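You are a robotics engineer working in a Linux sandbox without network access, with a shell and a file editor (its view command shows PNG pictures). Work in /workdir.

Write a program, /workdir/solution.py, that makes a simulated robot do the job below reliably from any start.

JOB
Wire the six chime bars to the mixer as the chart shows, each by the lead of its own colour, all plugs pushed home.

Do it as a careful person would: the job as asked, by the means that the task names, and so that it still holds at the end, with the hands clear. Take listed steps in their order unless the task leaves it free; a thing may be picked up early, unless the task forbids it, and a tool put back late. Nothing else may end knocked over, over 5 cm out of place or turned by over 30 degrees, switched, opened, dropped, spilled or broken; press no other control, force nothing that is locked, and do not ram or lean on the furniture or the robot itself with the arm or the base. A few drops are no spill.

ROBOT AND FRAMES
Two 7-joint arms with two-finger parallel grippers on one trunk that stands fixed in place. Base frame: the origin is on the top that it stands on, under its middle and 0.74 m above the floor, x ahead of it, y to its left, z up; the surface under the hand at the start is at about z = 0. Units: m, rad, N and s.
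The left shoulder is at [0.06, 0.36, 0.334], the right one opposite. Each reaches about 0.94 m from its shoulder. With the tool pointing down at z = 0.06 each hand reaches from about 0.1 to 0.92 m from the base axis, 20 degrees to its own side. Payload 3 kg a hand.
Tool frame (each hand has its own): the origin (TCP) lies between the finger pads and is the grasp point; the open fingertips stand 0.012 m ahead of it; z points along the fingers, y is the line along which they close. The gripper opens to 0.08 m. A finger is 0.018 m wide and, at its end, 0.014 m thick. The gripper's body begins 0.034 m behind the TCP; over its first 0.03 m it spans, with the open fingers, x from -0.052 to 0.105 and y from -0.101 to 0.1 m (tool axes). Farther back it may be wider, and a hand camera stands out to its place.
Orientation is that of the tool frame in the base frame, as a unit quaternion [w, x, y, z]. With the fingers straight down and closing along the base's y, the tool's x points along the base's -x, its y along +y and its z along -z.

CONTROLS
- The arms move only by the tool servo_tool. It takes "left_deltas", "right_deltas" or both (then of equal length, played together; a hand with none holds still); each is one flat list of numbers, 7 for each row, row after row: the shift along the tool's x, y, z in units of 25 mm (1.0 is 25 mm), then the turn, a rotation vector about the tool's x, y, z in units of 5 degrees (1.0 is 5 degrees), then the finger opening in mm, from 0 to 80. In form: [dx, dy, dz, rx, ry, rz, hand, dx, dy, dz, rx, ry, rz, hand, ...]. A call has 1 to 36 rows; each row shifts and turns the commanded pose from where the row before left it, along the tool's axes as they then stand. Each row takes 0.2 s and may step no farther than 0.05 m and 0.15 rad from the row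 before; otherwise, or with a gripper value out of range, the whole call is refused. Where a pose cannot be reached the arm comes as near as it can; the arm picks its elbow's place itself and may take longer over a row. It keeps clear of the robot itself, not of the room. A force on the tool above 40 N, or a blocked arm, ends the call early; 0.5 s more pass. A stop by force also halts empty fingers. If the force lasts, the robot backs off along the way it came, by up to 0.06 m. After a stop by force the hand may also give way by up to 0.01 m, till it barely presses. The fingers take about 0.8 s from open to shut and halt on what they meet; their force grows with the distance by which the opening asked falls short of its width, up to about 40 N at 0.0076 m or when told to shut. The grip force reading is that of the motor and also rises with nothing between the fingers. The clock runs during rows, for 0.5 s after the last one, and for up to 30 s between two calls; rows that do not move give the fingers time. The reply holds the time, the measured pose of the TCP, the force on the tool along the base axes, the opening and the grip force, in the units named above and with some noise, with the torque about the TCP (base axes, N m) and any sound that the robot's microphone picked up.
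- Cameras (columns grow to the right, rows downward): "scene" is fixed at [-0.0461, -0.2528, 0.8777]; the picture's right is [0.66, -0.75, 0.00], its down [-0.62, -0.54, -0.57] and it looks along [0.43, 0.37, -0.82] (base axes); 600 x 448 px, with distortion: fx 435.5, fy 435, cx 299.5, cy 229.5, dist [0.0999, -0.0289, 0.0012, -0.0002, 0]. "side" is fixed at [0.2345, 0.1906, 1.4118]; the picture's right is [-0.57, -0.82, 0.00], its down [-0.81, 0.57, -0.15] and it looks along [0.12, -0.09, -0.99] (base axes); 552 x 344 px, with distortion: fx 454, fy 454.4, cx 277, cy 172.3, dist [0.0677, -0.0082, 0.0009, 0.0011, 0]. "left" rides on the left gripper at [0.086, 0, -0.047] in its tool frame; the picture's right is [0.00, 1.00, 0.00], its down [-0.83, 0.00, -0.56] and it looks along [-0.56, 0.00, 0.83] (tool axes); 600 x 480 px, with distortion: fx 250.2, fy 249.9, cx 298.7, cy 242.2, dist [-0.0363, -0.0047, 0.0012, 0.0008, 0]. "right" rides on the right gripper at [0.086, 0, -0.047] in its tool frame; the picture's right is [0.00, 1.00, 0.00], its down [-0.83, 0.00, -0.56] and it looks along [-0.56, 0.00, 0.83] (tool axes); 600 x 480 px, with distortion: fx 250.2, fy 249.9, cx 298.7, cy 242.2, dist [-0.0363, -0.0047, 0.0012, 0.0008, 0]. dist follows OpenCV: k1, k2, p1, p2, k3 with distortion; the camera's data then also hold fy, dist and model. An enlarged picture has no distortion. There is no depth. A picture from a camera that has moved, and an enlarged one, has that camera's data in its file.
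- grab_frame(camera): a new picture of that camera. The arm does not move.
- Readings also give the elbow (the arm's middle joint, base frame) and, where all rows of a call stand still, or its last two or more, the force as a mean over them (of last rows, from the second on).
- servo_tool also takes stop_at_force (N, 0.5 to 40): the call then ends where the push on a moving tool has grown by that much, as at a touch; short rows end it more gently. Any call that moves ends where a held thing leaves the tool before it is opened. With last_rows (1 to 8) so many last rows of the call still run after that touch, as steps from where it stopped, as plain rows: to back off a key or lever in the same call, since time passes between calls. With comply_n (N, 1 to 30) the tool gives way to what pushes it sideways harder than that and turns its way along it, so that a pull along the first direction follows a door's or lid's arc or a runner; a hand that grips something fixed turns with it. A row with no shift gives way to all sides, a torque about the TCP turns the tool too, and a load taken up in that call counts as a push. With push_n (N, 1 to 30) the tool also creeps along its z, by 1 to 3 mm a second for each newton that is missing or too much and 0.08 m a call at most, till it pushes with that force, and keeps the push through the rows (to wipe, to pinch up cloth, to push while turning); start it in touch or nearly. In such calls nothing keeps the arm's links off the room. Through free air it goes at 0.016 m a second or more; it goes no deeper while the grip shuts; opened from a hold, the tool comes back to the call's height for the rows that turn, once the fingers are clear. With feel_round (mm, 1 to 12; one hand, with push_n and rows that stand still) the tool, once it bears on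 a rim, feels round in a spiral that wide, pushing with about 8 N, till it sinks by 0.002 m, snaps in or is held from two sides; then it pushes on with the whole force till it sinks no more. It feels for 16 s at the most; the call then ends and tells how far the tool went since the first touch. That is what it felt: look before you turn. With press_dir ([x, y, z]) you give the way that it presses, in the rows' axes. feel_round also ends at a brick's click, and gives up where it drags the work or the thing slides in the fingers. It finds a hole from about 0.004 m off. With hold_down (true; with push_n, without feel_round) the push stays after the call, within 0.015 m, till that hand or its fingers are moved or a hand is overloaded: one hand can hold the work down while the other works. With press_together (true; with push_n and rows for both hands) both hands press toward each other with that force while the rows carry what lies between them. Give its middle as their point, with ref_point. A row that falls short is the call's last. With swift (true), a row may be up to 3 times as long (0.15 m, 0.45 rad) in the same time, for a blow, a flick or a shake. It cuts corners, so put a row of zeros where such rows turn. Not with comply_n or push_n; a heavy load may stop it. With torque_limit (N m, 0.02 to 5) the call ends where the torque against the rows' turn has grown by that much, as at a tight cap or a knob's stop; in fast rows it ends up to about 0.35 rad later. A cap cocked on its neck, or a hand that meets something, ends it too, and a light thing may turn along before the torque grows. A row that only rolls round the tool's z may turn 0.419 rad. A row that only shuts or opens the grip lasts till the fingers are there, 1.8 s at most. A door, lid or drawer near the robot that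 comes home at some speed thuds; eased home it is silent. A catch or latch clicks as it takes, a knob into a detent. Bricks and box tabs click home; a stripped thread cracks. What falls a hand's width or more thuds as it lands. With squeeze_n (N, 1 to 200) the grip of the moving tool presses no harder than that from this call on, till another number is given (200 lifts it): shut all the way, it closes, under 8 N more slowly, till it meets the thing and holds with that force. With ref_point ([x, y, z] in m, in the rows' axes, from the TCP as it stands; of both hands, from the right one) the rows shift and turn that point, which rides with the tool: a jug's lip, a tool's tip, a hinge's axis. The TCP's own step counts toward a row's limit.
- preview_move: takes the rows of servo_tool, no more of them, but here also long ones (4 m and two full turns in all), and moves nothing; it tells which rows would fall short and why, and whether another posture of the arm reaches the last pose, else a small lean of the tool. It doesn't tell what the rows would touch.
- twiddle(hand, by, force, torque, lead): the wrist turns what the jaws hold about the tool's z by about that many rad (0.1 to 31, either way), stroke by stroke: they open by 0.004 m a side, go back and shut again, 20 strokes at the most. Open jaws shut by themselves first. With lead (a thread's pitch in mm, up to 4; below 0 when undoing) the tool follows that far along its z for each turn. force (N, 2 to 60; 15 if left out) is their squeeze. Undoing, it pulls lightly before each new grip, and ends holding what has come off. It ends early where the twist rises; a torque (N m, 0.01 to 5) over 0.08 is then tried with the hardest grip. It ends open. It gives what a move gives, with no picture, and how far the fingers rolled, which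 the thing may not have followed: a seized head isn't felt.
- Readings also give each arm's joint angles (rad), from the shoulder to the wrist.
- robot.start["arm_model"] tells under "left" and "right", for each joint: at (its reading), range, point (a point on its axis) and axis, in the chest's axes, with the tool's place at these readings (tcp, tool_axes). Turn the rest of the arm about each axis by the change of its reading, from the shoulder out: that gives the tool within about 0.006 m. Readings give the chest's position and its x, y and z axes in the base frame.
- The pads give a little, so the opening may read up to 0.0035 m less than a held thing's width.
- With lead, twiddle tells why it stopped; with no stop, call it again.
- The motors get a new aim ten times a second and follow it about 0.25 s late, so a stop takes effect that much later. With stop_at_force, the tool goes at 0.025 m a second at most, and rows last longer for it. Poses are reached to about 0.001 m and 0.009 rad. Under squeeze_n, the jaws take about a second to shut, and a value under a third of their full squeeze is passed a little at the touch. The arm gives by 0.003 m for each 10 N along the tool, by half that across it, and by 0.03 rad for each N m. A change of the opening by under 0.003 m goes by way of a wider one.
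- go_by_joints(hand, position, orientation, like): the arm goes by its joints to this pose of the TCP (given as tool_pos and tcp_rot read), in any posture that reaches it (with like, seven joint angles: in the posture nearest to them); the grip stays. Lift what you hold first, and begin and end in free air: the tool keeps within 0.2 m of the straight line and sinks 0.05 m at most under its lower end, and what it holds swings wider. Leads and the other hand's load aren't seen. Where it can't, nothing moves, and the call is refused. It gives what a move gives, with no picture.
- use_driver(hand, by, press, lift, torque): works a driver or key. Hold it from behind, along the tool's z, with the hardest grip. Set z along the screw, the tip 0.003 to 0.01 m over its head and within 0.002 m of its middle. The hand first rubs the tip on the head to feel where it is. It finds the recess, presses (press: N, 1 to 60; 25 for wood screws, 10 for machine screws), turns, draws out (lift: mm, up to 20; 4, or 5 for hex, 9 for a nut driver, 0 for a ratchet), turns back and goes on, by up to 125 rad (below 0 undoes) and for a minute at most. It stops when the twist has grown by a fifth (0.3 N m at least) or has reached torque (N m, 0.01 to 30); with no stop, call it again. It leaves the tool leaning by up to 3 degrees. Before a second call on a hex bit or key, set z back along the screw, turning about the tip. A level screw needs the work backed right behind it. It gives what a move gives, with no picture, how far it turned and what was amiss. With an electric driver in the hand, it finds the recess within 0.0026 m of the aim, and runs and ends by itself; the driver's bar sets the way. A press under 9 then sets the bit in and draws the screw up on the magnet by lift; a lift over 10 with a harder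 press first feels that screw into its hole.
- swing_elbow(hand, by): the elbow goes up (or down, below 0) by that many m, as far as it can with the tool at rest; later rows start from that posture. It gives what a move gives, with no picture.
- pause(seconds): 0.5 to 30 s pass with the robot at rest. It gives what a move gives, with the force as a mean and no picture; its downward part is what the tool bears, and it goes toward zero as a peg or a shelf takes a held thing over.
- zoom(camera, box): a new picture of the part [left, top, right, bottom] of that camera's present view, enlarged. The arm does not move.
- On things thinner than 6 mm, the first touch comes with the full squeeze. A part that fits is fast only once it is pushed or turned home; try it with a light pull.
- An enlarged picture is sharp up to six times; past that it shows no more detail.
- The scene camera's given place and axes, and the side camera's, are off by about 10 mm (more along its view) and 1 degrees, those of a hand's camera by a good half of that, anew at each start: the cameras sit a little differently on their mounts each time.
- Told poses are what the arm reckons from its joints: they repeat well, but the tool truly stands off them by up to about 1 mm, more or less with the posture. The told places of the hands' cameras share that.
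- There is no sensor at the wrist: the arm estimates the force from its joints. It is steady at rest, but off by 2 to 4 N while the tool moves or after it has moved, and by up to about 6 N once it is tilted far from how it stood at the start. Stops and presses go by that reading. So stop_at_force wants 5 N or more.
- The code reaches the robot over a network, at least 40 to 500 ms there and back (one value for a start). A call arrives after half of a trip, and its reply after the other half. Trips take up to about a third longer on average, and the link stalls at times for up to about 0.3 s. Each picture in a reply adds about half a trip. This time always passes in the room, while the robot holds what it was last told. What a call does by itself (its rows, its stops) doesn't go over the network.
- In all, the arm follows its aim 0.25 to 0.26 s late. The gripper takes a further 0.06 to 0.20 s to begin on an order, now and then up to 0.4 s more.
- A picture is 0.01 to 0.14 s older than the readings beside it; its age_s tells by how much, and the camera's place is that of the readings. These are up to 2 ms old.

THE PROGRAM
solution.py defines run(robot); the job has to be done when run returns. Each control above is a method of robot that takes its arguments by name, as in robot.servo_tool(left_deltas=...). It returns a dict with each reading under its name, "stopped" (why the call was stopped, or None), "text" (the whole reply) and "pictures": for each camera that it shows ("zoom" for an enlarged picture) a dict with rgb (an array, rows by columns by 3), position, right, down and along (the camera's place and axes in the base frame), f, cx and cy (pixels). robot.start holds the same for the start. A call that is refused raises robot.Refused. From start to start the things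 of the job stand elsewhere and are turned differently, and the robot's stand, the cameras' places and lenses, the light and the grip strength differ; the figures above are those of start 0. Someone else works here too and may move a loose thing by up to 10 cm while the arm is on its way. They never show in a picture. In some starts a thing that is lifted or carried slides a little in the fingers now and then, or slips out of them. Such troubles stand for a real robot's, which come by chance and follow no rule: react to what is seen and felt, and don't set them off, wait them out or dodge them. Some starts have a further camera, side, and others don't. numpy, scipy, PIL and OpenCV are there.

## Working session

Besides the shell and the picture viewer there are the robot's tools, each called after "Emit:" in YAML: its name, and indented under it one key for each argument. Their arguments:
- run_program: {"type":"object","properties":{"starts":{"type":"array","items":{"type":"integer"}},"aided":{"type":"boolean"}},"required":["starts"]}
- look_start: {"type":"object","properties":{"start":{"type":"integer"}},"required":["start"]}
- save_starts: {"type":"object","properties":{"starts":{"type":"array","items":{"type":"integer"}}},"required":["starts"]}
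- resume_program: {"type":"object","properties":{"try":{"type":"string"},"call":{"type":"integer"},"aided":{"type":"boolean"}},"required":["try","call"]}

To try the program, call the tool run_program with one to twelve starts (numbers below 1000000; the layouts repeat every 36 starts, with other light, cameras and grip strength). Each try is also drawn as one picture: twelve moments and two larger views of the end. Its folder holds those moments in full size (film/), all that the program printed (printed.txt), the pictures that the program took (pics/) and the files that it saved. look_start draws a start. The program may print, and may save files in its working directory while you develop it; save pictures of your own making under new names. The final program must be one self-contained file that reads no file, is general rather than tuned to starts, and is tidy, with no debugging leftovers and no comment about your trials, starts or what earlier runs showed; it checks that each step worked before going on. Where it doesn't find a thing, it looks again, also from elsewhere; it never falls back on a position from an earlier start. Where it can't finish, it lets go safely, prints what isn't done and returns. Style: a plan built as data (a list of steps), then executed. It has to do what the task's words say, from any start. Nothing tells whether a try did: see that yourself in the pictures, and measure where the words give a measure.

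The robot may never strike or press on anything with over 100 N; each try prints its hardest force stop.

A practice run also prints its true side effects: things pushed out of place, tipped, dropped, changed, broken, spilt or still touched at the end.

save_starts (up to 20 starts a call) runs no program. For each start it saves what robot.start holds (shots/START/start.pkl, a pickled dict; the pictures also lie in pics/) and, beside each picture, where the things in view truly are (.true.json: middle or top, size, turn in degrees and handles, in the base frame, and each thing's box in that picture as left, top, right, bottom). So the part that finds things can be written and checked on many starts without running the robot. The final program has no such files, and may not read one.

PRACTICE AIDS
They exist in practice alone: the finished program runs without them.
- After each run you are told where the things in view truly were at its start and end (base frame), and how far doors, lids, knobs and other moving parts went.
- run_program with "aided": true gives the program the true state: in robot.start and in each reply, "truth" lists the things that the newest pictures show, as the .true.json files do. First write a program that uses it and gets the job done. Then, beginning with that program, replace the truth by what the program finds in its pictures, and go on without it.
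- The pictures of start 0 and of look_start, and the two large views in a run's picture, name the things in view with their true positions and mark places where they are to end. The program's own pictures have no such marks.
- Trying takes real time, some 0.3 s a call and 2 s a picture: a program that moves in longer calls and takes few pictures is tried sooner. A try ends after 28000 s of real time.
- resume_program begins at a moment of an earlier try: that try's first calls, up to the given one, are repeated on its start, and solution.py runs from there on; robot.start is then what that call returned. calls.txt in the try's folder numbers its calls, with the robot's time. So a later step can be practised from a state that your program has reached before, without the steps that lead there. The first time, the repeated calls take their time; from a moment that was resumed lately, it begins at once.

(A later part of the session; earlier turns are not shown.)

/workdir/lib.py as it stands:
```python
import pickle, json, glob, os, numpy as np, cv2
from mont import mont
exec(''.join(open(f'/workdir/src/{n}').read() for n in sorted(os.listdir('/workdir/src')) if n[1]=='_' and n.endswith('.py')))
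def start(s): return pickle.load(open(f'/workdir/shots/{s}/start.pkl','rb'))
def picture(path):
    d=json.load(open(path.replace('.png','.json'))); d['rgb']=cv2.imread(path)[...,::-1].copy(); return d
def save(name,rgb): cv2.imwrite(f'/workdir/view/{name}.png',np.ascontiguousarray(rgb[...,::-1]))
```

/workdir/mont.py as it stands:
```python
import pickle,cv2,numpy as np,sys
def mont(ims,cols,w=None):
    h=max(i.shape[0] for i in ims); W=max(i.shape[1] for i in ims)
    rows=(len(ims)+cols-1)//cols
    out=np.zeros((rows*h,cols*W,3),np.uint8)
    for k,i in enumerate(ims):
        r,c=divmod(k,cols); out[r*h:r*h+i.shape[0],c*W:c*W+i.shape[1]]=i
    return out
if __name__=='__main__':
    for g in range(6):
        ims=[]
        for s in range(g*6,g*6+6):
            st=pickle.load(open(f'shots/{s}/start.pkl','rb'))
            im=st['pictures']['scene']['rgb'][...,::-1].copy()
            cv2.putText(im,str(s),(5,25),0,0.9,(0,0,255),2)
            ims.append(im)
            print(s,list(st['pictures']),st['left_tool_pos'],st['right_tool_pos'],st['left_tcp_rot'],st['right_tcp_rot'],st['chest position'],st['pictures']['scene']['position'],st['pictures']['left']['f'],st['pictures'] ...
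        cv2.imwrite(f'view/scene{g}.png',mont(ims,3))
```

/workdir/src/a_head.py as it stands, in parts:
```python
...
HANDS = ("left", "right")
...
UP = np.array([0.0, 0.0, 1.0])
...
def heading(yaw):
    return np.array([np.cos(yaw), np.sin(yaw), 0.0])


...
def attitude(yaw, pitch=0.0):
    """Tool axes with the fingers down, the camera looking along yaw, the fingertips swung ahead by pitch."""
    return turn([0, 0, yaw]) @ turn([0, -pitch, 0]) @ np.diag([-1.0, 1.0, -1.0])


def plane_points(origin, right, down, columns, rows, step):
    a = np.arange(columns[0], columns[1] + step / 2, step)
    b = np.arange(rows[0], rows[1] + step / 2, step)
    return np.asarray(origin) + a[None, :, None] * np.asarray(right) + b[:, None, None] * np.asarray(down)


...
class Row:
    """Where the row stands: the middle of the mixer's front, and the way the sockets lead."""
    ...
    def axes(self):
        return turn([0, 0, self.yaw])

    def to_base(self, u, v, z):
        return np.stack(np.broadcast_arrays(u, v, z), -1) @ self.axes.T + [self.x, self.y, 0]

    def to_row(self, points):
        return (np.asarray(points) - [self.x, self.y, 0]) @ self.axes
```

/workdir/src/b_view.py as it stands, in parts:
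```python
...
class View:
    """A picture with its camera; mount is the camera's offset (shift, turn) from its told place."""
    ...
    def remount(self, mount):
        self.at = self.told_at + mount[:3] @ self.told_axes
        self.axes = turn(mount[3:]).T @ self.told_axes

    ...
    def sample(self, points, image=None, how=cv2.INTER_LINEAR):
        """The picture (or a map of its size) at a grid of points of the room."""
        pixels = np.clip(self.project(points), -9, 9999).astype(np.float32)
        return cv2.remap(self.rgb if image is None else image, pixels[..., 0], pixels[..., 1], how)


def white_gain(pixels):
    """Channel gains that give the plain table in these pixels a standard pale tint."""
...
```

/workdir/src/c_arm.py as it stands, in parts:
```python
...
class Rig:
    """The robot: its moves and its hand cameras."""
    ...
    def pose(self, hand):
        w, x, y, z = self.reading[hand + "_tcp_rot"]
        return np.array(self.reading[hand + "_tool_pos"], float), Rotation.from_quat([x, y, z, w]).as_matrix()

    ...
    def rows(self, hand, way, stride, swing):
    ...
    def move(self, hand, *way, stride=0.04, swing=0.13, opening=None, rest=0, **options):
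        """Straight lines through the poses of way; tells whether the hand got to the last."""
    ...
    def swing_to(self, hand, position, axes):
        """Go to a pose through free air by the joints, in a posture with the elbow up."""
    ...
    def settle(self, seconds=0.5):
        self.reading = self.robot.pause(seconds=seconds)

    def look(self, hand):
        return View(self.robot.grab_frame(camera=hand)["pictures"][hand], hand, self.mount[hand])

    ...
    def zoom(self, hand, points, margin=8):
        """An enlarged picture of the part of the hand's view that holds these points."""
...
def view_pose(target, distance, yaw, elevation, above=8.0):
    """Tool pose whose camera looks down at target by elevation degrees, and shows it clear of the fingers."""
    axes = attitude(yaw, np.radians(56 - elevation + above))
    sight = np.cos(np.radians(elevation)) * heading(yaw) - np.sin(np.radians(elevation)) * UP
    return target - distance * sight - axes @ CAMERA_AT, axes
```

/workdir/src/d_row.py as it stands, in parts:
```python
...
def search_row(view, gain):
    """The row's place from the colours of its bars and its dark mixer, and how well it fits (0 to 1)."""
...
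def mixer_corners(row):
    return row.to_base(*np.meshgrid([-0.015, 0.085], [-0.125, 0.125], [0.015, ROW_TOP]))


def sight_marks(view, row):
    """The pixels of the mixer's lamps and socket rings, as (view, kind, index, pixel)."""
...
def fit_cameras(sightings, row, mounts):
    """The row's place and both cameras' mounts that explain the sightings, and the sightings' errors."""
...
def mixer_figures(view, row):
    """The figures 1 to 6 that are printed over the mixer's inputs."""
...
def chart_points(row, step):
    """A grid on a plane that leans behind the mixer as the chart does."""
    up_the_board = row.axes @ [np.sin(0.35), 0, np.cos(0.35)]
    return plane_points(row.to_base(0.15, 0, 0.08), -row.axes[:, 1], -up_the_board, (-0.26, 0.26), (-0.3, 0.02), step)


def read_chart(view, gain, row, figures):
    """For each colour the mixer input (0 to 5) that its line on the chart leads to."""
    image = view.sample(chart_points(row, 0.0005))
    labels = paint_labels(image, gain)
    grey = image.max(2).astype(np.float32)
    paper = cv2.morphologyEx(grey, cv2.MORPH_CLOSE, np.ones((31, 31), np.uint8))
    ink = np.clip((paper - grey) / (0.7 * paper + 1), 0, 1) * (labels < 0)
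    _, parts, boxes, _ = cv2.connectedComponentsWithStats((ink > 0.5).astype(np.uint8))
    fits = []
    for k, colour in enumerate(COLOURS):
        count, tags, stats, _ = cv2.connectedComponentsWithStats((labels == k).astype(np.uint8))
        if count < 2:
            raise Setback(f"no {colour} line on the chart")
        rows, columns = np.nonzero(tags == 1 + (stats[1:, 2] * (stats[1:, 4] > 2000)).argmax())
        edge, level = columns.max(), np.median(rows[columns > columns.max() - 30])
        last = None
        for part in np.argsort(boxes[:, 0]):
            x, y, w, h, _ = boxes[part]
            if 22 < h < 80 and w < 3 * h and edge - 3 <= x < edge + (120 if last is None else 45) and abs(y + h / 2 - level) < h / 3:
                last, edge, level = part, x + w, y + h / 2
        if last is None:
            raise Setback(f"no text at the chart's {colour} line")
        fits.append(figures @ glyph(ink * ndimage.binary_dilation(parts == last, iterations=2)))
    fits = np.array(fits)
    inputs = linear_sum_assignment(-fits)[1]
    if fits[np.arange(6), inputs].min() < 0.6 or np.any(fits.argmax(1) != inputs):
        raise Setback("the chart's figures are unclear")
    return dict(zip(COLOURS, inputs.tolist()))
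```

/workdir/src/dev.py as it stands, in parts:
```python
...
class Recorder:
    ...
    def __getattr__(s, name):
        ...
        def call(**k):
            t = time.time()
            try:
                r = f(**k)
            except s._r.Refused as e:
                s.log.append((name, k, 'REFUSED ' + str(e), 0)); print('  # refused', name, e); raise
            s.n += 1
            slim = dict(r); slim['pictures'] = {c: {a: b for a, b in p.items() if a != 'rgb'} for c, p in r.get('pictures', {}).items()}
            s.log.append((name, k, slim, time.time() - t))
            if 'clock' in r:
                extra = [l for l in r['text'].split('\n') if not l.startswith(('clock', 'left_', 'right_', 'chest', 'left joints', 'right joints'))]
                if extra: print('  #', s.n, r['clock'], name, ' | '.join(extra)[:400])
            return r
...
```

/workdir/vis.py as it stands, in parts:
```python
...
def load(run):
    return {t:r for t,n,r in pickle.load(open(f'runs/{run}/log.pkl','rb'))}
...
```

View /workdir/view/a.png

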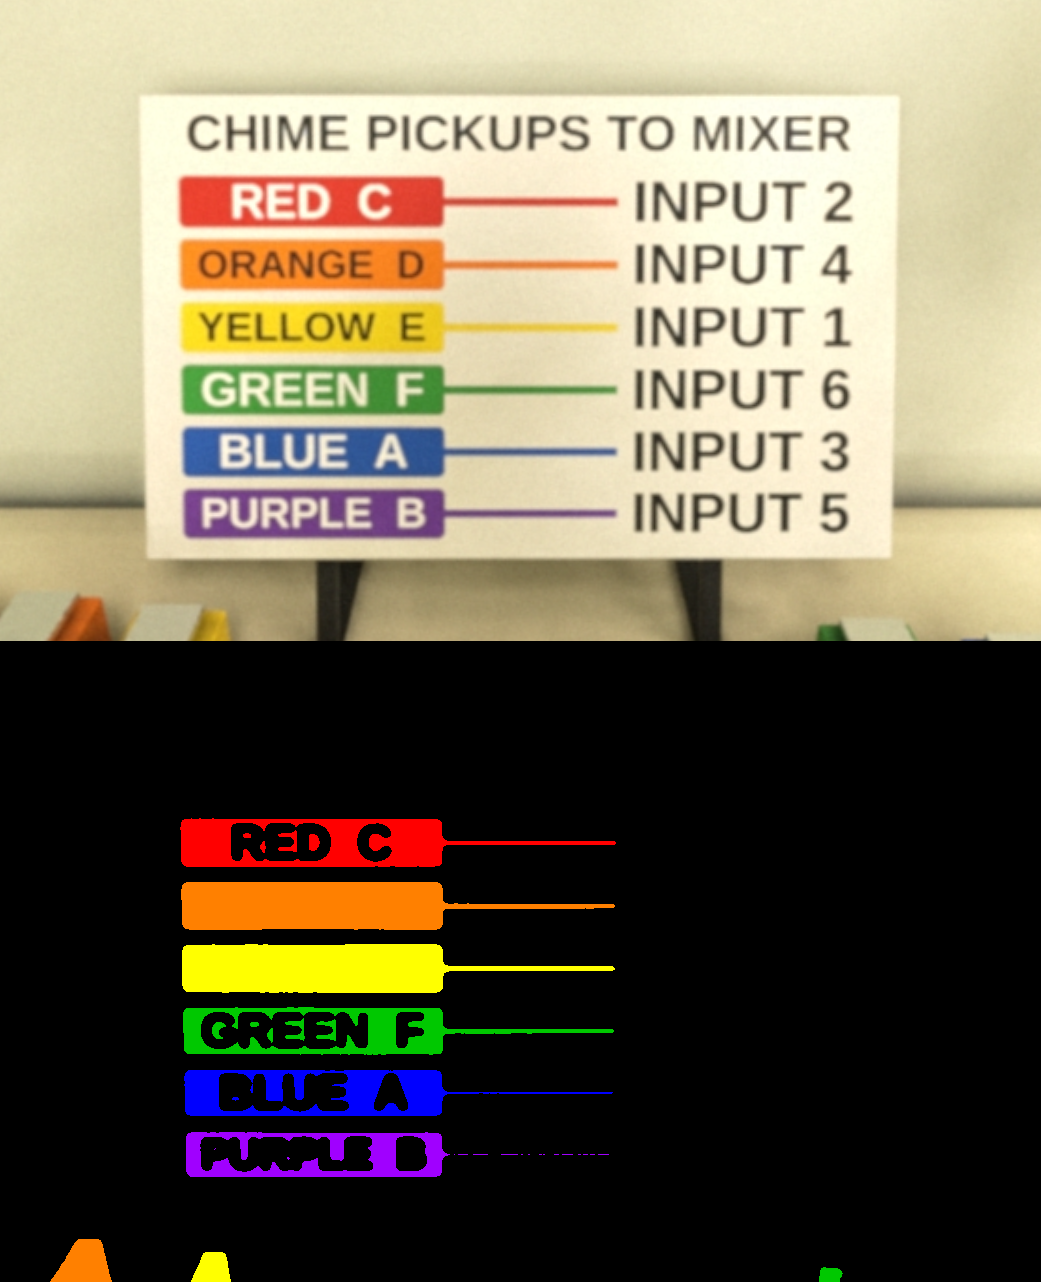

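```bash
cd /workdir && python3 - <<'E'
s=open('src/d_row.py').read()
s=s.replace("""        rows, columns = np.nonzero(tags == 1 + (stats[1:, 2] * (stats[1:, 4] > 2000)).argmax())
        edge, level = columns.max(), np.median(rows[columns > columns.max() - 30])
""","""        rows, columns = np.nonzero(tags == 1 + (stats[1:, 2] * (stats[1:, 4] > 2000)).argmax())
        edge, level = columns.max(), np.mean(np.percentile(rows, [5, 95]))
""").replace("edge + (120 if last is None else 45)","edge + (260 if last is None else 45)")
open('src/d_row.py','w').write(s)
s=open('src/dev.py').read()
s=s.replace("'left joints', 'right joints'))]","'left joints', 'right joints', 'stops so far'))]")
open('src/dev.py','w').write(s)
E
cat > exp/e5.py <<'E'
def park_pose(rig,row,hand):
    side=1 if hand=='left' else -1
    best=None
    for az in np.arange(-1.0,1.01,0.1):
        at=rig.chain[hand].points[0]*[1,1,0]+0.33*heading(az)+0.55*UP
        u,v,_=row.to_row(at)
        if u<0.05 and abs(v)<0.58 and (best is None or side*v>best[0]): best=side*v,at,az
    if best is None: best=0,rig.chain[hand].points[0]*[1,1,0]+0.33*heading(row.yaw)+0.55*UP,row.yaw
    return best[1],attitude(best[2])
def run(robot):
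    rig=Rig(robot)
    for h,s in zip(HANDS,(1,-1)):
        p,R=rig.pose(h); rig.move(h,(np.r_[p[:2],max(p[2]+0.03,0.40)],R))
    order=HANDS if rig.pose('left')[0][1]+rig.pose('right')[0][1]<0 else HANDS[::-1]
    for h in order:
        if not rig.swing_to(h,np.array([0.36,0.2 if h=='left' else -0.2,0.42]),attitude(0,-0.15)): print('look pose failed',h)
    rig.settle()
    res=[]
    for h in HANDS:
        v=rig.look(h); rig.gain[h]=white_gain(v.rgb[:260]); res.append(search_row(v,rig.gain[h]))
    row=max(res,key=lambda a:a[1])[0]
    S=[]
    for h in HANDS:
        S+=sight_marks(rig.zoom(h,mixer_corners(row),15),res[HANDS.index(h)][0])
    row,rig.mount,err=fit_cameras(S,row,rig.mount); print([round(float(r[1]),2) for r in res],len(S))
    park={h:park_pose(rig,row,h) for h in HANDS}
    views=[]
    if not rig.swing_to('right',*park['right']): print('park failed')
    for h,o,s in (('left','right',1),('right','left',-1)):
        T=row.to_base(0.02,0,0.045); ns=[]
        for dist,yaw,el in ((0.27,-0.65*s,50),(0.25,0.55*s,45),(0.23,0,36)):
            ok=rig.swing_to(h,*view_pose(T,dist,row.yaw+yaw,el)); rig.settle()
            v=rig.zoom(h,mixer_corners(row)); new=sight_marks(v,row); S+=new; ns.append((ok,len(new)))
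            row,rig.mount,err=fit_cameras(S,row,rig.mount)
        print(h,ns,err.max().round(2),err.mean().round(2))
        figs=mixer_figures(v,row)
        ok=rig.swing_to(h,*view_pose(row.to_base(0.2,0,0.2),0.42,row.yaw,30,12)); rig.settle()
        v=rig.zoom(h,chart_points(row,0.02))
        try: print(ok,list(read_chart(v,rig.gain[h],row,figs).values()))
        except Setback as e: print(ok,e)
        sv=s*0.12
        ok=rig.swing_to(h,*view_pose(row.to_base(-0.17,sv,0),0.45,row.yaw,88,14)); rig.settle()
        if not ok: print('survey pose failed')
        views.append(rig.look(h))
        for dv in (-0.22,0.22):
            views.append(rig.zoom(h,row.to_base(*np.meshgrid([-0.38,0.08],[dv-0.25,dv+0.25],[0]))))
        if not rig.swing_to(h,*park[h]): print('park failed')
    print(np.round([row.x,row.y,row.yaw],4))
    pickle.dump((row.x,row.y,row.yaw,rig.mount,rig.gain,[v.__dict__ for v in views]),open('cal.pkl','wb'))
E
cat src/a_head.py src/b_view.py src/c_arm.py src/d_row.py exp/e5.py src/dev.py > solution.py
```

```text
(no output)
```

Emit:
run_program:
  starts: [2,6,7,11,13,15,16,18,19,22,24,30]

```text
start 2: the program ran to its end; ended at 52 s after 46 calls; force stops 0; side effects: none; picture: runs/008_start2/film.png
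truly, at the start (base frame, m): red pickup lead middle [0.439, -0.092, 0.004]; red jack plug middle [0.449, 0.144, 0.007], turned -68.0 degrees; red jack plug middle [0.447, -0.33, 0.007], turned 177.0 degrees; orange pickup lead middle [0.213, -0.118, 0.003]; orange jack plug middle [0.188, 0.118, 0.007], turned -153.0 degrees; orange jack plug middle [0.224, -0.356, 0.007], turned 2.0 degrees; yellow pickup lead middle [0.436, 0.019, 0.004]; yellow jack plug middle [0.424, 0.257, 0.007], turned 5.0 degrees; yellow jack plug middle [0.425, -0.218, 0.007], turned 177.0 degrees; green pickup lead middle [0.283, 0.123, 0.003]; green jack plug middle [0.283, -0.115, 0.007], turned 11.0 degrees; green jack plug middle [0.284, 0.361, 0.007], turned 5.0 degrees; blue pickup lead middle [0.335, -0.047, 0.003]; blue jack plug middle [0.329, -0.285, 0.007], turned 12.0 degrees; blue jack plug middle [0.341, 0.191, 0.007], turned 170.0 degrees; purple pickup lead middle [0.197, 0.022, 0.003]
truly, at the end (base frame, m): red pickup lead middle [0.439, -0.092, 0.004]; red jack plug middle [0.449, 0.144, 0.007], turned -68.0 degrees; red jack plug middle [0.447, -0.33, 0.007], turned 177.0 degrees; orange pickup lead middle [0.213, -0.118, 0.003]; orange jack plug middle [0.188, 0.118, 0.007], turned -153.0 degrees; orange jack plug middle [0.224, -0.356, 0.007], turned 2.0 degrees; yellow pickup lead middle [0.436, 0.019, 0.004]; yellow jack plug middle [0.424, 0.257, 0.007], turned 5.0 degrees; yellow jack plug middle [0.425, -0.218, 0.007], turned 177.0 degrees; green pickup lead middle [0.283, 0.123, 0.003]; green jack plug middle [0.283, -0.115, 0.007], turned 11.0 degrees; green jack plug middle [0.284, 0.361, 0.007], turned 5.0 degrees; blue pickup lead middle [0.335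, -0.047, 0.003]; blue jack plug middle [0.329, -0.285, 0.007], turned 12.0 degrees; blue jack plug middle [0.341, 0.191, 0.007], turned 170.0 degrees; purple pickup lead middle [0.197, 0.022, 0.003]
[0.88, 0.84] 12
left [(np.True_, 12), (np.True_, 12), (np.True_, 12)] 0.53 0.11
True [1, 3, 0, 5, 2, 4]
right [(np.True_, 12), (np.True_, 12), (np.True_, 12)] 1.23 0.59
True [1, 3, 0, 5, 2, 4]
[ 4.604e-01 -3.000e-04  4.400e-03]
real time 48, in calls 46

start 6: the program ran to its end; ended at 54 s after 46 calls; force stops 0; side effects: none; picture: runs/008_start6/film.png
truly, at the start (base frame, m): red pickup lead middle [0.298, 0.087, 0.003]; red jack plug middle [0.29, 0.325, 0.007], turned 179.0 degrees; red jack plug middle [0.304, -0.151, 0.007], turned 178.0 degrees; orange pickup lead middle [0.169, 0.022, 0.003]; orange jack plug middle [0.198, 0.258, 0.007], turned 149.0 degrees; orange jack plug middle [0.141, -0.214, 0.007], turned -1.0 degrees; yellow pickup lead middle [0.445, -0.05, 0.003]; yellow jack plug middle [0.45, 0.188, 0.007], turned 176.0 degrees; yellow jack plug middle [0.44, -0.288, 0.007], turned 172.0 degrees; green pickup lead middle [0.264, -0.083, 0.005]; green jack plug middle [0.276, -0.318, 0.007], turned -2.0 degrees; green jack plug middle [0.177, 0.127, 0.01], turned -110.0 degrees; blue pickup lead middle [0.347, -0.054, 0.003]; blue jack plug middle [0.352, -0.291, 0.007], turned 14.0 degrees; blue jack plug middle [0.342, 0.184, 0.007], turned 173.0 degrees; purple pickup lead middle [0.25, 0.033, 0.003]
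truly, at the end (base frame, m): red pickup lead middle [0.298, 0.087, 0.003]; red jack plug middle [0.29, 0.325, 0.007], turned 179.0 degrees; red jack plug middle [0.304, -0.151, 0.007], turned 178.0 degrees; orange pickup lead middle [0.169, 0.022, 0.003]; orange jack plug middle [0.198, 0.258, 0.007], turned 149.0 degrees; orange jack plug middle [0.141, -0.214, 0.007], turned -1.0 degrees; yellow pickup lead middle [0.445, -0.05, 0.003]; yellow jack plug middle [0.45, 0.188, 0.007], turned 176.0 degrees; yellow jack plug middle [0.44, -0.288, 0.007], turned 172.0 degrees; green pickup lead middle [0.264, -0.083, 0.005]; green jack plug middle [0.276, -0.318, 0.007], turned -2.0 degrees; green jack plug middle [0.177, 0.127, 0.01], turned -110.0 degrees; blue pickup lead middle [0.347, -0.054, 0.003]; blue jack plug middle [0.352, -0.291, 0.007], turned 14.0 degrees; blue jack plug middle [0.342, 0.184, 0.007], turned 173.0 degrees; purple pickup lead middle [0.25, 0.033, 0.003]
[0.82, 0.88] 12
left [(np.True_, 12), (np.True_, 12), (np.True_, 12)] 0.52 0.2
True [1, 3, 0, 5, 2, 4]
right [(np.True_, 12), (np.True_, 12), (np.True_, 12)] 1.49 0.76
True [1, 3, 0, 5, 2, 4]
[ 0.4595 -0.0006 -0.0037]
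real time 49, in calls 47

start 7: the program ran to its end; ended at 54 s after 46 calls; force stops 0; side effects: none; picture: runs/008_start7/film.png
truly, at the start (base frame, m): red pickup lead middle [0.377, 0.21, 0.003]; red jack plug middle [0.543, 0.38, 0.007], turned 133.0 degrees; red jack plug middle [0.211, 0.039, 0.007], turned 131.0 degrees; orange pickup lead middle [0.324, 0.341, 0.003]; orange jack plug middle [0.493, 0.508, 0.007], turned 120.0 degrees; orange jack plug middle [0.155, 0.173, 0.007], turned -41.0 degrees; yellow pickup lead middle [0.391, 0.097, 0.003]; yellow jack plug middle [0.564, 0.261, 0.007], turned 131.0 degrees; yellow jack plug middle [0.218, -0.066, 0.007], turned 127.0 degrees; green pickup lead middle [0.332, 0.216, 0.003]; green jack plug middle [0.164, 0.048, 0.007], turned -34.0 degrees; green jack plug middle [0.501, 0.385, 0.007], turned -40.0 degrees; blue pickup lead middle [0.321, 0.096, 0.003]; blue jack plug middle [0.155, -0.075, 0.007], turned -31.0 degrees; blue jack plug middle [0.486, 0.268, 0.007], turned 128.0 degrees; purple pickup lead middle [0.273, 0.236, 0.003]
truly, at the end (base frame, m): red pickup lead middle [0.377, 0.21, 0.003]; red jack plug middle [0.543, 0.38, 0.007], turned 133.0 degrees; red jack plug middle [0.211, 0.039, 0.007], turned 131.0 degrees; orange pickup lead middle [0.324, 0.341, 0.003]; orange jack plug middle [0.493, 0.508, 0.007], turned 120.0 degrees; orange jack plug middle [0.155, 0.173, 0.007], turned -41.0 degrees; yellow pickup lead middle [0.391, 0.097, 0.003]; yellow jack plug middle [0.564, 0.261, 0.007], turned 131.0 degrees; yellow jack plug middle [0.218, -0.066, 0.007], turned 127.0 degrees; green pickup lead middle [0.332, 0.216, 0.003]; green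 jack plug middle [0.164, 0.048, 0.007], turned -34.0 degrees; green jack plug middle [0.501, 0.385, 0.007], turned -40.0 degrees; blue pickup lead middle [0.321, 0.096, 0.003]; blue jack plug middle [0.155, -0.075, 0.007], turned -31.0 degrees; blue jack plug middle [0.486, 0.268, 0.007], turned 128.0 degrees; purple pickup lead middle [0.273, 0.236, 0.003]
[0.88, 0.62] 17
left [(np.True_, 5), (np.True_, 12), (np.True_, 12)] 67.25 6.69
True [1, 3, 0, 5, 2, 4]
right [(np.True_, 4), (np.True_, 0), (np.True_, 0)] 66.25 6.41
True no text at the chart's red line
[ 0.4701  0.0992 -0.8064]
real time 51, in calls 49

start 11: the program ran to its end; ended at 59 s after 46 calls; force stops 0; side effects: none; picture: runs/008_start11/film.png
truly, at the start (base frame, m): red pickup lead middle [0.316, -0.002, 0.003]; red jack plug middle [0.319, 0.236, 0.007], turned 177.0 degrees; red jack plug middle [0.314, -0.24, 0.007], turned 174.0 degrees; orange pickup lead middle [0.188, 0.013, 0.003]; orange jack plug middle [0.176, 0.251, 0.007], turned 169.0 degrees; orange jack plug middle [0.201, -0.224, 0.007], turned 8.0 degrees; yellow pickup lead middle [0.397, -0.056, 0.003]; yellow jack plug middle [0.393, 0.182, 0.007], turned 178.0 degrees; yellow jack plug middle [0.402, -0.294, 0.007], turned 174.0 degrees; green pickup lead middle [0.282, -0.012, 0.003]; green jack plug middle [0.282, -0.25, 0.007], turned 11.0 degrees; green jack plug middle [0.282, 0.226, 0.007], turned 5.0 degrees; blue pickup lead middle [0.431, 0.044, 0.003]; blue jack plug middle [0.447, -0.193, 0.007], turned 17.0 degrees; blue jack plug middle [0.417, 0.282, 0.007], turned 175.0 degrees; purple pickup lead middle [0.234, -0.008, 0.003]
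truly, at the end (base frame, m): red pickup lead middle [0.316, -0.002, 0.003]; red jack plug middle [0.319, 0.236, 0.007], turned 177.0 degrees; red jack plug middle [0.314, -0.24, 0.007], turned 174.0 degrees; orange pickup lead middle [0.188, 0.013, 0.003]; orange jack plug middle [0.176, 0.251, 0.007], turned 169.0 degrees; orange jack plug middle [0.201, -0.224, 0.007], turned 8.0 degrees; yellow pickup lead middle [0.397, -0.056, 0.003]; yellow jack plug middle [0.393, 0.182, 0.007], turned 178.0 degrees; yellow jack plug middle [0.402, -0.294, 0.007], turned 174.0 degrees; green pickup lead middle [0.282, -0.012, 0.003]; green jack plug middle [0.282, -0.25, 0.007], turned 11.0 degrees; green jack plug middle [0.282, 0.226, 0.007], turned 5.0 degrees; blue pickup lead middle [0.431, 0.044, 0.003]; blue jack plug middle [0.447, -0.193, 0.007], turned 17.0 degrees; blue jack plug middle [0.417, 0.282, 0.007], turned 175.0 degrees; purple pickup lead middle [0.234, -0.008, 0.003]
[0.81, 0.89] 12
left [(np.True_, 12), (np.True_, 12), (np.True_, 12)] 0.32 0.14
True [1, 3, 0, 5, 2, 4]
right [(np.True_, 12), (np.True_, 12), (np.True_, 12)] 0.44 0.17
True [1, 3, 0, 5, 2, 4]
[ 4.592e-01  2.000e-04 -8.000e-04]
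real time 55, in calls 53

start 13: the program ran to its end; ended at 51 s after 46 calls; force stops 0; side effects: none; picture: runs/008_start13/film.png
truly, at the start (base frame, m): red pickup lead middle [0.354, -0.076, 0.004]; red jack plug middle [0.372, 0.161, 0.007], turned 178.0 degrees; red jack plug middle [0.345, -0.314, 0.007], turned -2.0 degrees; orange pickup lead middle [0.138, 0.003, 0.003]; orange jack plug middle [0.158, 0.24, 0.007], turned 161.0 degrees; orange jack plug middle [0.119, -0.234, 0.007], turned 0.0 degrees; yellow pickup lead middle [0.348, 0.114, 0.003]; yellow jack plug middle [0.303, 0.347, 0.007], turned -174.0 degrees; yellow jack plug middle [0.386, -0.12, 0.007], turned 180.0 degrees; green pickup lead middle [0.254, -0.034, 0.003]; green jack plug middle [0.268, -0.272, 0.007], turned 15.0 degrees; green jack plug middle [0.24, 0.203, 0.007], turned 9.0 degrees; blue pickup lead middle [0.394, -0.055, 0.003]; blue jack plug middle [0.392, -0.293, 0.007], turned 96.0 degrees; blue jack plug middle [0.396, 0.183, 0.007], turned 154.0 degrees; purple pickup lead middle [0.201, 0.061, 0.003]
truly, at the end (base frame, m): red pickup lead middle [0.354, -0.076, 0.004]; red jack plug middle [0.372, 0.161, 0.007], turned 178.0 degrees; red jack plug middle [0.345, -0.314, 0.007], turned -2.0 degrees; orange pickup lead middle [0.138, 0.003, 0.003]; orange jack plug middle [0.158, 0.24, 0.007], turned 161.0 degrees; orange jack plug middle [0.119, -0.234, 0.007], turned 0.0 degrees; yellow pickup lead middle [0.348, 0.114, 0.003]; yellow jack plug middle [0.303, 0.347, 0.007], turned -174.0 degrees; yellow jack plug middle [0.386, -0.12, 0.007], turned 180.0 degrees; green pickup lead middle [0.254, -0.034, 0.003];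 green jack plug middle [0.268, -0.272, 0.007], turned 15.0 degrees; green jack plug middle [0.24, 0.203, 0.007], turned 9.0 degrees; blue pickup lead middle [0.394, -0.055, 0.003]; blue jack plug middle [0.392, -0.293, 0.007], turned 96.0 degrees; blue jack plug middle [0.396, 0.183, 0.007], turned 154.0 degrees; purple pickup lead middle [0.201, 0.061, 0.003]
[0.77, 0.84] 12
left [(np.True_, 12), (np.True_, 12), (np.True_, 12)] 0.69 0.24
True [1, 3, 0, 5, 2, 4]
right [(np.True_, 12), (np.True_, 12), (np.True_, 12)] 0.76 0.31
True [1, 3, 0, 5, 2, 4]
[ 0.4094 -0.001  -0.0011]
real time 41, in calls 39

start 15: the program ran to its end; ended at 53 s after 46 calls; force stops 0; side effects: none; picture: runs/008_start15/film.png
truly, at the start (base frame, m): red pickup lead middle [0.314, -0.039, 0.003]; red jack plug middle [0.313, 0.199, 0.007], turned 178.0 degrees; red jack plug middle [0.316, -0.277, 0.007], turned 175.0 degrees; orange pickup lead middle [0.201, -0.029, 0.003]; orange jack plug middle [0.21, 0.209, 0.007], turned 164.0 degrees; orange jack plug middle [0.193, -0.267, 0.007], turned 3.0 degrees; yellow pickup lead middle [0.406, 0.032, 0.006]; yellow jack plug middle [0.436, 0.268, 0.007], turned -12.0 degrees; yellow jack plug middle [0.369, -0.203, 0.007], turned 168.0 degrees; green pickup lead middle [0.419, -0.051, 0.004]; green jack plug middle [0.434, -0.288, 0.007], turned 3.0 degrees; green jack plug middle [0.399, 0.186, 0.007], turned -173.0 degrees; blue pickup lead middle [0.418, -0.143, 0.003]; blue jack plug middle [0.378, -0.378, 0.007], turned 167.0 degrees; blue jack plug middle [0.451, 0.092, 0.007], turned 7.0 degrees; purple pickup lead middle [0.261, 0.052, 0.003]
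truly, at the end (base frame, m): red pickup lead middle [0.314, -0.039, 0.003]; red jack plug middle [0.313, 0.199, 0.007], turned 178.0 degrees; red jack plug middle [0.316, -0.277, 0.007], turned 175.0 degrees; orange pickup lead middle [0.201, -0.029, 0.003]; orange jack plug middle [0.21, 0.209, 0.007], turned 164.0 degrees; orange jack plug middle [0.193, -0.267, 0.007], turned 3.0 degrees; yellow pickup lead middle [0.406, 0.032, 0.006]; yellow jack plug middle [0.436, 0.268, 0.007], turned -12.0 degrees; yellow jack plug middle [0.369, -0.203, 0.007], turned 168.0 degrees; green pickup lead middle [0.419, -0.051, 0.004]; green jack plug middle [0.434, -0.288, 0.007], turned 3.0 degrees; green jack plug middle [0.399, 0.186, 0.007], turned -173.0 degrees; blue pickup lead middle [0.418, -0.143, 0.003]; blue jack plug middle [0.378, -0.378, 0.007], turned 167.0 degrees; blue jack plug middle [0.451, 0.092, 0.007], turned 7.0 degrees; purple pickup lead middle [0.261, 0.052, 0.003]
[0.83, 0.82] 12
left [(np.True_, 12), (np.True_, 12), (np.True_, 12)] 0.42 0.11
True [1, 3, 0, 5, 2, 4]
right [(np.True_, 12), (np.True_, 12), (np.True_, 12)] 1.21 0.44
True [1, 3, 0, 5, 2, 4]
[ 0.4588 -0.0502 -0.0019]
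real time 47, in calls 45

start 16: the program ran to its end; ended at 69 s after 46 calls; force stops 0; side effects: none; picture: runs/008_start16/film.png
truly, at the start (base frame, m): red pickup lead middle [0.433, -0.197, 0.003]; red jack plug middle [0.45, 0.041, 0.007], turned 173.0 degrees; red jack plug middle [0.417, -0.434, 0.007], turned 171.0 degrees; orange pickup lead middle [0.209, 0.014, 0.003]; orange jack plug middle [0.237, 0.25, 0.007], turned 104.0 degrees; orange jack plug middle [0.178, -0.22, 0.007], turned 171.0 degrees; yellow pickup lead middle [0.427, -0.044, 0.003]; yellow jack plug middle [0.447, 0.193, 0.007], turned 172.0 degrees; yellow jack plug middle [0.408, -0.281, 0.007], turned 169.0 degrees; green pickup lead middle [0.294, 0.011, 0.003]; green jack plug middle [0.28, -0.227, 0.007], turned 8.0 degrees; green jack plug middle [0.308, 0.249, 0.007], turned 2.0 degrees; blue pickup lead middle [0.318, -0.162, 0.003]; blue jack plug middle [0.304, -0.4, 0.007], turned 10.0 degrees; blue jack plug middle [0.332, 0.075, 0.007], turned 168.0 degrees; purple pickup lead middle [0.215, -0.123, 0.004]
truly, at the end (base frame, m): red pickup lead middle [0.433, -0.197, 0.003]; red jack plug middle [0.45, 0.041, 0.007], turned 173.0 degrees; red jack plug middle [0.417, -0.434, 0.007], turned 171.0 degrees; orange pickup lead middle [0.209, 0.014, 0.003]; orange jack plug middle [0.237, 0.25, 0.007], turned 104.0 degrees; orange jack plug middle [0.178, -0.22, 0.007], turned 171.0 degrees; yellow pickup lead middle [0.427, -0.044, 0.003]; yellow jack plug middle [0.447, 0.193, 0.007], turned 172.0 degrees; yellow jack plug middle [0.408, -0.281, 0.007], turned 169.0 degrees; green pickup lead middle [0.294, 0.011, 0.003];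 green jack plug middle [0.28, -0.227, 0.007], turned 8.0 degrees; green jack plug middle [0.308, 0.249, 0.007], turned 2.0 degrees; blue pickup lead middle [0.318, -0.162, 0.003]; blue jack plug middle [0.304, -0.4, 0.007], turned 10.0 degrees; blue jack plug middle [0.332, 0.075, 0.007], turned 168.0 degrees; purple pickup lead middle [0.215, -0.123, 0.004]
[0.78, 0.81] 12
left [(np.True_, 12), (np.True_, 12), (np.True_, 12)] 1.09 0.43
True [1, 3, 0, 5, 2, 4]
right [(np.True_, 12), (np.True_, 12), (np.True_, 12)] 1.41 0.61
True [1, 3, 0, 5, 2, 4]
[ 0.4596 -0.1002 -0.001 ]
real time 53, in calls 51

start 18: the program ran to its end; ended at 61 s after 46 calls; force stops 0; side effects: none; picture: runs/008_start18/film.png
truly, at the start (base frame, m): red pickup lead middle [0.316, 0.112, 0.003]; red jack plug middle [0.316, 0.35, 0.007], turned 177.0 degrees; red jack plug middle [0.317, -0.126, 0.007], turned 175.0 degrees; orange pickup lead middle [0.2, 0.046, 0.003]; orange jack plug middle [0.206, 0.284, 0.007], turned 164.0 degrees; orange jack plug middle [0.194, -0.192, 0.007], turned 3.0 degrees; yellow pickup lead middle [0.415, 0.001, 0.003]; yellow jack plug middle [0.429, 0.239, 0.007], turned -15.0 degrees; yellow jack plug middle [0.407, -0.237, 0.007], turned 178.0 degrees; green pickup lead middle [0.282, 0.088, 0.003]; green jack plug middle [0.282, -0.15, 0.007], turned 11.0 degrees; green jack plug middle [0.282, 0.326, 0.007], turned 5.0 degrees; blue pickup lead middle [0.433, 0.157, 0.003]; blue jack plug middle [0.449, -0.079, 0.007], turned 1.0 degrees; blue jack plug middle [0.416, 0.393, 0.007], turned 120.0 degrees; purple pickup lead middle [0.248, 0.051, 0.003]
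truly, at the end (base frame, m): red pickup lead middle [0.316, 0.112, 0.003]; red jack plug middle [0.316, 0.35, 0.007], turned 177.0 degrees; red jack plug middle [0.317, -0.126, 0.007], turned 175.0 degrees; orange pickup lead middle [0.2, 0.046, 0.003]; orange jack plug middle [0.206, 0.284, 0.007], turned 164.0 degrees; orange jack plug middle [0.194, -0.192, 0.007], turned 3.0 degrees; yellow pickup lead middle [0.415, 0.001, 0.003]; yellow jack plug middle [0.429, 0.239, 0.007], turned -15.0 degrees; yellow jack plug middle [0.407, -0.237, 0.007], turned 178.0 degrees; green pickup lead middle [0.282, 0.088, 0.003]; green jack plug middle [0.282, -0.15, 0.007], turned 11.0 degrees; green jack plug middle [0.282, 0.326, 0.007], turned 5.0 degrees; blue pickup lead middle [0.433, 0.157, 0.003]; blue jack plug middle [0.449, -0.079, 0.007], turned 1.0 degrees; blue jack plug middle [0.416, 0.393, 0.007], turned 120.0 degrees; purple pickup lead middle [0.248, 0.051, 0.003]
[0.88, 0.82] 12
left [(np.True_, 12), (np.True_, 12), (np.True_, 12)] 0.35 0.14
True [1, 3, 0, 5, 2, 4]
right [(np.True_, 12), (np.True_, 12), (np.True_, 12)] 0.76 0.32
True [1, 3, 0, 5, 2, 4]
[0.4593 0.0995 0.0014]
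real time 44, in calls 42

start 19: the program ran to its end; ended at 64 s after 46 calls; force stops 0; side effects: none; picture: runs/008_start19/film.png
truly, at the start (base frame, m): red pickup lead middle [0.318, -0.088, 0.003]; red jack plug middle [0.318, 0.15, 0.007], turned 178.0 degrees; red jack plug middle [0.318, -0.326, 0.007], turned 175.0 degrees; orange pickup lead middle [0.202, 0.014, 0.003]; orange jack plug middle [0.193, 0.252, 0.007], turned 168.0 degrees; orange jack plug middle [0.211, -0.224, 0.007], turned 7.0 degrees; yellow pickup lead middle [0.42, -0.021, 0.003]; yellow jack plug middle [0.391, 0.215, 0.007], turned -174.0 degrees; yellow jack plug middle [0.452, -0.257, 0.007], turned -177.0 degrees; green pickup lead middle [0.282, -0.142, 0.003]; green jack plug middle [0.283, -0.38, 0.007], turned 12.0 degrees; green jack plug middle [0.28, 0.096, 0.007], turned 6.0 degrees; blue pickup lead middle [0.433, -0.154, 0.004]; blue jack plug middle [0.424, -0.392, 0.007], turned -2.0 degrees; blue jack plug middle [0.446, 0.083, 0.007], turned 176.0 degrees; purple pickup lead middle [0.241, -0.076, 0.003]
truly, at the end (base frame, m): red pickup lead middle [0.318, -0.088, 0.003]; red jack plug middle [0.318, 0.15, 0.007], turned 178.0 degrees; red jack plug middle [0.318, -0.326, 0.007], turned 175.0 degrees; orange pickup lead middle [0.202, 0.014, 0.003]; orange jack plug middle [0.193, 0.252, 0.007], turned 168.0 degrees; orange jack plug middle [0.211, -0.224, 0.007], turned 7.0 degrees; yellow pickup lead middle [0.42, -0.021, 0.003]; yellow jack plug middle [0.391, 0.215, 0.007], turned -174.0 degrees; yellow jack plug middle [0.452, -0.257, 0.007], turned -177.0 degrees; green pickup lead middle [0.282, -0.142, 0.003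]; green jack plug middle [0.283, -0.38, 0.007], turned 12.0 degrees; green jack plug middle [0.28, 0.096, 0.007], turned 6.0 degrees; blue pickup lead middle [0.433, -0.154, 0.004]; blue jack plug middle [0.424, -0.392, 0.007], turned -2.0 degrees; blue jack plug middle [0.446, 0.083, 0.007], turned 176.0 degrees; purple pickup lead middle [0.241, -0.076, 0.003]
[0.77, 0.83] 12
left [(np.True_, 12), (np.True_, 12), (np.True_, 12)] 0.51 0.2
True [1, 3, 0, 5, 2, 4]
right [(np.True_, 12), (np.True_, 12), (np.True_, 12)] 1.32 0.58
True [1, 3, 0, 5, 2, 4]
[ 0.4593 -0.1007 -0.0035]
real time 56, in calls 54

start 22: the program ran to its end; ended at 74 s after 46 calls; force stops 0; side effects: none; picture: runs/008_start22/film.png
truly, at the start (base frame, m): red pickup lead middle [0.354, 0.107, 0.025]; red jack plug middle [0.294, 0.318, 0.007], turned -180.0 degrees; red jack plug middle [0.529, -0.012, 0.072], turned 80.0 degrees; orange pickup lead middle [0.211, -0.091, 0.003]; orange jack plug middle [0.192, 0.147, 0.007], turned 170.0 degrees; orange jack plug middle [0.23, -0.328, 0.007], turned 9.0 degrees; yellow pickup lead middle [0.392, 0.111, 0.003]; yellow jack plug middle [0.397, 0.349, 0.007], turned 176.0 degrees; yellow jack plug middle [0.387, -0.127, 0.007], turned 172.0 degrees; green pickup lead middle [0.303, -0.017, 0.003]; green jack plug middle [0.308, -0.254, 0.007], turned 5.0 degrees; green jack plug middle [0.301, 0.22, 0.007], turned -175.0 degrees; blue pickup lead middle [0.425, -0.058, 0.003]; blue jack plug middle [0.446, -0.295, 0.007], turned 18.0 degrees; blue jack plug middle [0.405, 0.179, 0.007], turned 177.0 degrees; purple pickup lead middle [0.266, -0.036, 0.003]
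truly, at the end (base frame, m): red pickup lead middle [0.354, 0.107, 0.025]; red jack plug middle [0.294, 0.318, 0.007], turned -180.0 degrees; red jack plug middle [0.529, -0.012, 0.072], turned 80.0 degrees; orange pickup lead middle [0.211, -0.091, 0.003]; orange jack plug middle [0.192, 0.147, 0.007], turned 170.0 degrees; orange jack plug middle [0.23, -0.328, 0.007], turned 9.0 degrees; yellow pickup lead middle [0.392, 0.111, 0.003]; yellow jack plug middle [0.397, 0.349, 0.007], turned 176.0 degrees; yellow jack plug middle [0.387, -0.127, 0.007], turned 172.0 degrees; green pickup lead middle [0.303, -0.017, 0.003]; green jack plug middle [0.308, -0.254, 0.007], turned 5.0 degrees; green jack plug middle [0.301, 0.22, 0.007], turned -175.0 degrees; blue pickup lead middle [0.425, -0.058, 0.003]; blue jack plug middle [0.446, -0.295, 0.007], turned 18.0 degrees; blue jack plug middle [0.405, 0.179, 0.007], turned 177.0 degrees; purple pickup lead middle [0.266, -0.036, 0.003]
[0.8, 0.74] 11
left [(np.True_, 11), (np.True_, 11), (np.True_, 12)] 2.43 0.27
True [1, 3, 0, 5, 2, 4]
right [(np.True_, 11), (np.True_, 11), (np.True_, 12)] 2.84 0.46
True [1, 3, 0, 5, 2, 4]
[ 0.4596 -0.0005 -0.0025]
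real time 49, in calls 47

start 24: the program ran to its end; ended at 54 s after 46 calls; force stops 0; side effects: none; picture: runs/008_start24/film.png
truly, at the start (base frame, m): red pickup lead middle [0.319, -0.198, 0.003]; red jack plug middle [0.317, 0.04, 0.007], turned 178.0 degrees; red jack plug middle [0.321, -0.436, 0.007], turned 175.0 degrees; orange pickup lead middle [0.165, -0.147, 0.003]; orange jack plug middle [0.138, 0.09, 0.007], turned 172.0 degrees; orange jack plug middle [0.192, -0.383, 0.007], turned 11.0 degrees; yellow pickup lead middle [0.39, -0.174, 0.003]; yellow jack plug middle [0.387, 0.064, 0.007], turned 178.0 degrees; yellow jack plug middle [0.393, -0.412, 0.007], turned 174.0 degrees; green pickup lead middle [0.249, -0.16, 0.003]; green jack plug middle [0.283, -0.395, 0.007], turned 16.0 degrees; green jack plug middle [0.206, 0.075, 0.007], turned 172.0 degrees; blue pickup lead middle [0.426, -0.284, 0.003]; blue jack plug middle [0.429, -0.522, 0.007], turned 14.0 degrees; blue jack plug middle [0.424, -0.046, 0.007], turned 172.0 degrees; purple pickup lead middle [0.241, -0.317, 0.004]
truly, at the end (base frame, m): red pickup lead middle [0.319, -0.198, 0.003]; red jack plug middle [0.317, 0.04, 0.007], turned 178.0 degrees; red jack plug middle [0.321, -0.436, 0.007], turned 175.0 degrees; orange pickup lead middle [0.165, -0.147, 0.003]; orange jack plug middle [0.138, 0.09, 0.007], turned 172.0 degrees; orange jack plug middle [0.192, -0.383, 0.007], turned 11.0 degrees; yellow pickup lead middle [0.39, -0.174, 0.003]; yellow jack plug middle [0.387, 0.064, 0.007], turned 178.0 degrees; yellow jack plug middle [0.393, -0.412, 0.007], turned 174.0 degrees; green pickup lead middle [0.249, -0.16,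 0.003]; green jack plug middle [0.283, -0.395, 0.007], turned 16.0 degrees; green jack plug middle [0.206, 0.075, 0.007], turned 172.0 degrees; blue pickup lead middle [0.426, -0.284, 0.003]; blue jack plug middle [0.429, -0.522, 0.007], turned 14.0 degrees; blue jack plug middle [0.424, -0.046, 0.007], turned 172.0 degrees; purple pickup lead middle [0.241, -0.317, 0.004]
[0.68, 0.76] 12
left [(np.True_, 12), (np.True_, 12), (np.True_, 12)] 0.43 0.2
True [1, 3, 0, 5, 2, 4]
right [(np.True_, 12), (np.True_, 12), (np.True_, 12)] 1.5 0.67
True [1, 3, 0, 5, 2, 4]
[ 4.598e-01 -2.012e-01 -2.000e-04]
real time 50, in calls 48

start 30: the program ran to its end; ended at 62 s after 46 calls; force stops 0; side effects: none; picture: runs/008_start30/film.png
truly, at the start (base frame, m): red pickup lead middle [0.354, 0.067, 0.006]; red jack plug middle [0.314, 0.298, 0.007], turned 2.0 degrees; red jack plug middle [0.367, -0.161, 0.007], turned 176.0 degrees; orange pickup lead middle [0.131, 0.014, 0.003]; orange jack plug middle [0.133, 0.252, 0.007], turned 165.0 degrees; orange jack plug middle [0.129, -0.224, 0.007], turned 4.0 degrees; yellow pickup lead middle [0.381, -0.135, 0.003]; yellow jack plug middle [0.395, 0.102, 0.007], turned 170.0 degrees; yellow jack plug middle [0.367, -0.373, 0.007], turned 173.0 degrees; green pickup lead middle [0.237, -0.031, 0.003]; green jack plug middle [0.23, -0.269, 0.007], turned 10.0 degrees; green jack plug middle [0.245, 0.207, 0.007], turned 4.0 degrees; blue pickup lead middle [0.347, 0.013, 0.003]; blue jack plug middle [0.308, -0.222, 0.007], turned -9.0 degrees; blue jack plug middle [0.383, 0.248, 0.007], turned 176.0 degrees; purple pickup lead middle [0.174, 0.029, 0.003]
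truly, at the end (base frame, m): red pickup lead middle [0.354, 0.067, 0.006]; red jack plug middle [0.314, 0.298, 0.007], turned 2.0 degrees; red jack plug middle [0.367, -0.161, 0.007], turned 176.0 degrees; orange pickup lead middle [0.131, 0.014, 0.003]; orange jack plug middle [0.133, 0.252, 0.007], turned 165.0 degrees; orange jack plug middle [0.129, -0.224, 0.007], turned 4.0 degrees; yellow pickup lead middle [0.381, -0.135, 0.003]; yellow jack plug middle [0.395, 0.102, 0.007], turned 170.0 degrees; yellow jack plug middle [0.367, -0.373, 0.007], turned 173.0 degrees; green pickup lead middle [0.237, -0.031, 0.003]; green jack plug middle [0.23, -0.269, 0.007], turned 10.0 degrees; green jack plug middle [0.245, 0.207, 0.007], turned 4.0 degrees; blue pickup lead middle [0.347, 0.013, 0.003]; blue jack plug middle [0.308, -0.222, 0.007], turned -9.0 degrees; blue jack plug middle [0.383, 0.248, 0.007], turned 176.0 degrees; purple pickup lead middle [0.174, 0.029, 0.003]
[0.84, 0.85] 12
left [(np.True_, 12), (np.True_, 12), (np.True_, 12)] 0.32 0.1
True [1, 3, 0, 5, 2, 4]
right [(np.True_, 12), (np.True_, 12), (np.True_, 12)] 0.78 0.35
True [1, 3, 0, 5, 2, 4]
[ 0.4092 -0.0503  0.0021]
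real time 45, in calls 43
```

```bash
cd /workdir && cat >> lib.py <<'E'
def loadcal(run):
    x,y,yaw,mount,gain,vs=pickle.load(open(f'/workdir/runs/{run}/cal.pkl','rb')); views=[]
    for d in vs:
        v=View.__new__(View); v.__dict__.update(d); v.remount(mount[v.hand]); views.append(v)
    return Row(x,y,yaw),mount,gain,views
E
python3 - <<'E'
from lib import *
ims=[]
for s in (2,6,11,13,15,16,18,19,22,30):
    row,mount,gain,views=loadcal(f'008_start{s}')
    P=plane_points(row.to_base(0,0,0.005),-row.axes[:,1],-row.axes[:,0],(-0.45,0.45),(-0.09,0.36),0.001)
    a,b=views[1],views[2]
    V=row.to_row(P)[...,1]
    out=np.where((V>0)[...,None],views[2].sample(P),views[4].sample(P))
    cv2.line(out,(0,195),(900,195),(0,0,0),1)
    cv2.putText(out,str(s),(15,30),0,0.8,(255,0,0),2); ims.append(out)
save('a',mont(ims[:6],2)); save('b',mont(ims[6:],2))
E
```

```text
(no output)
```

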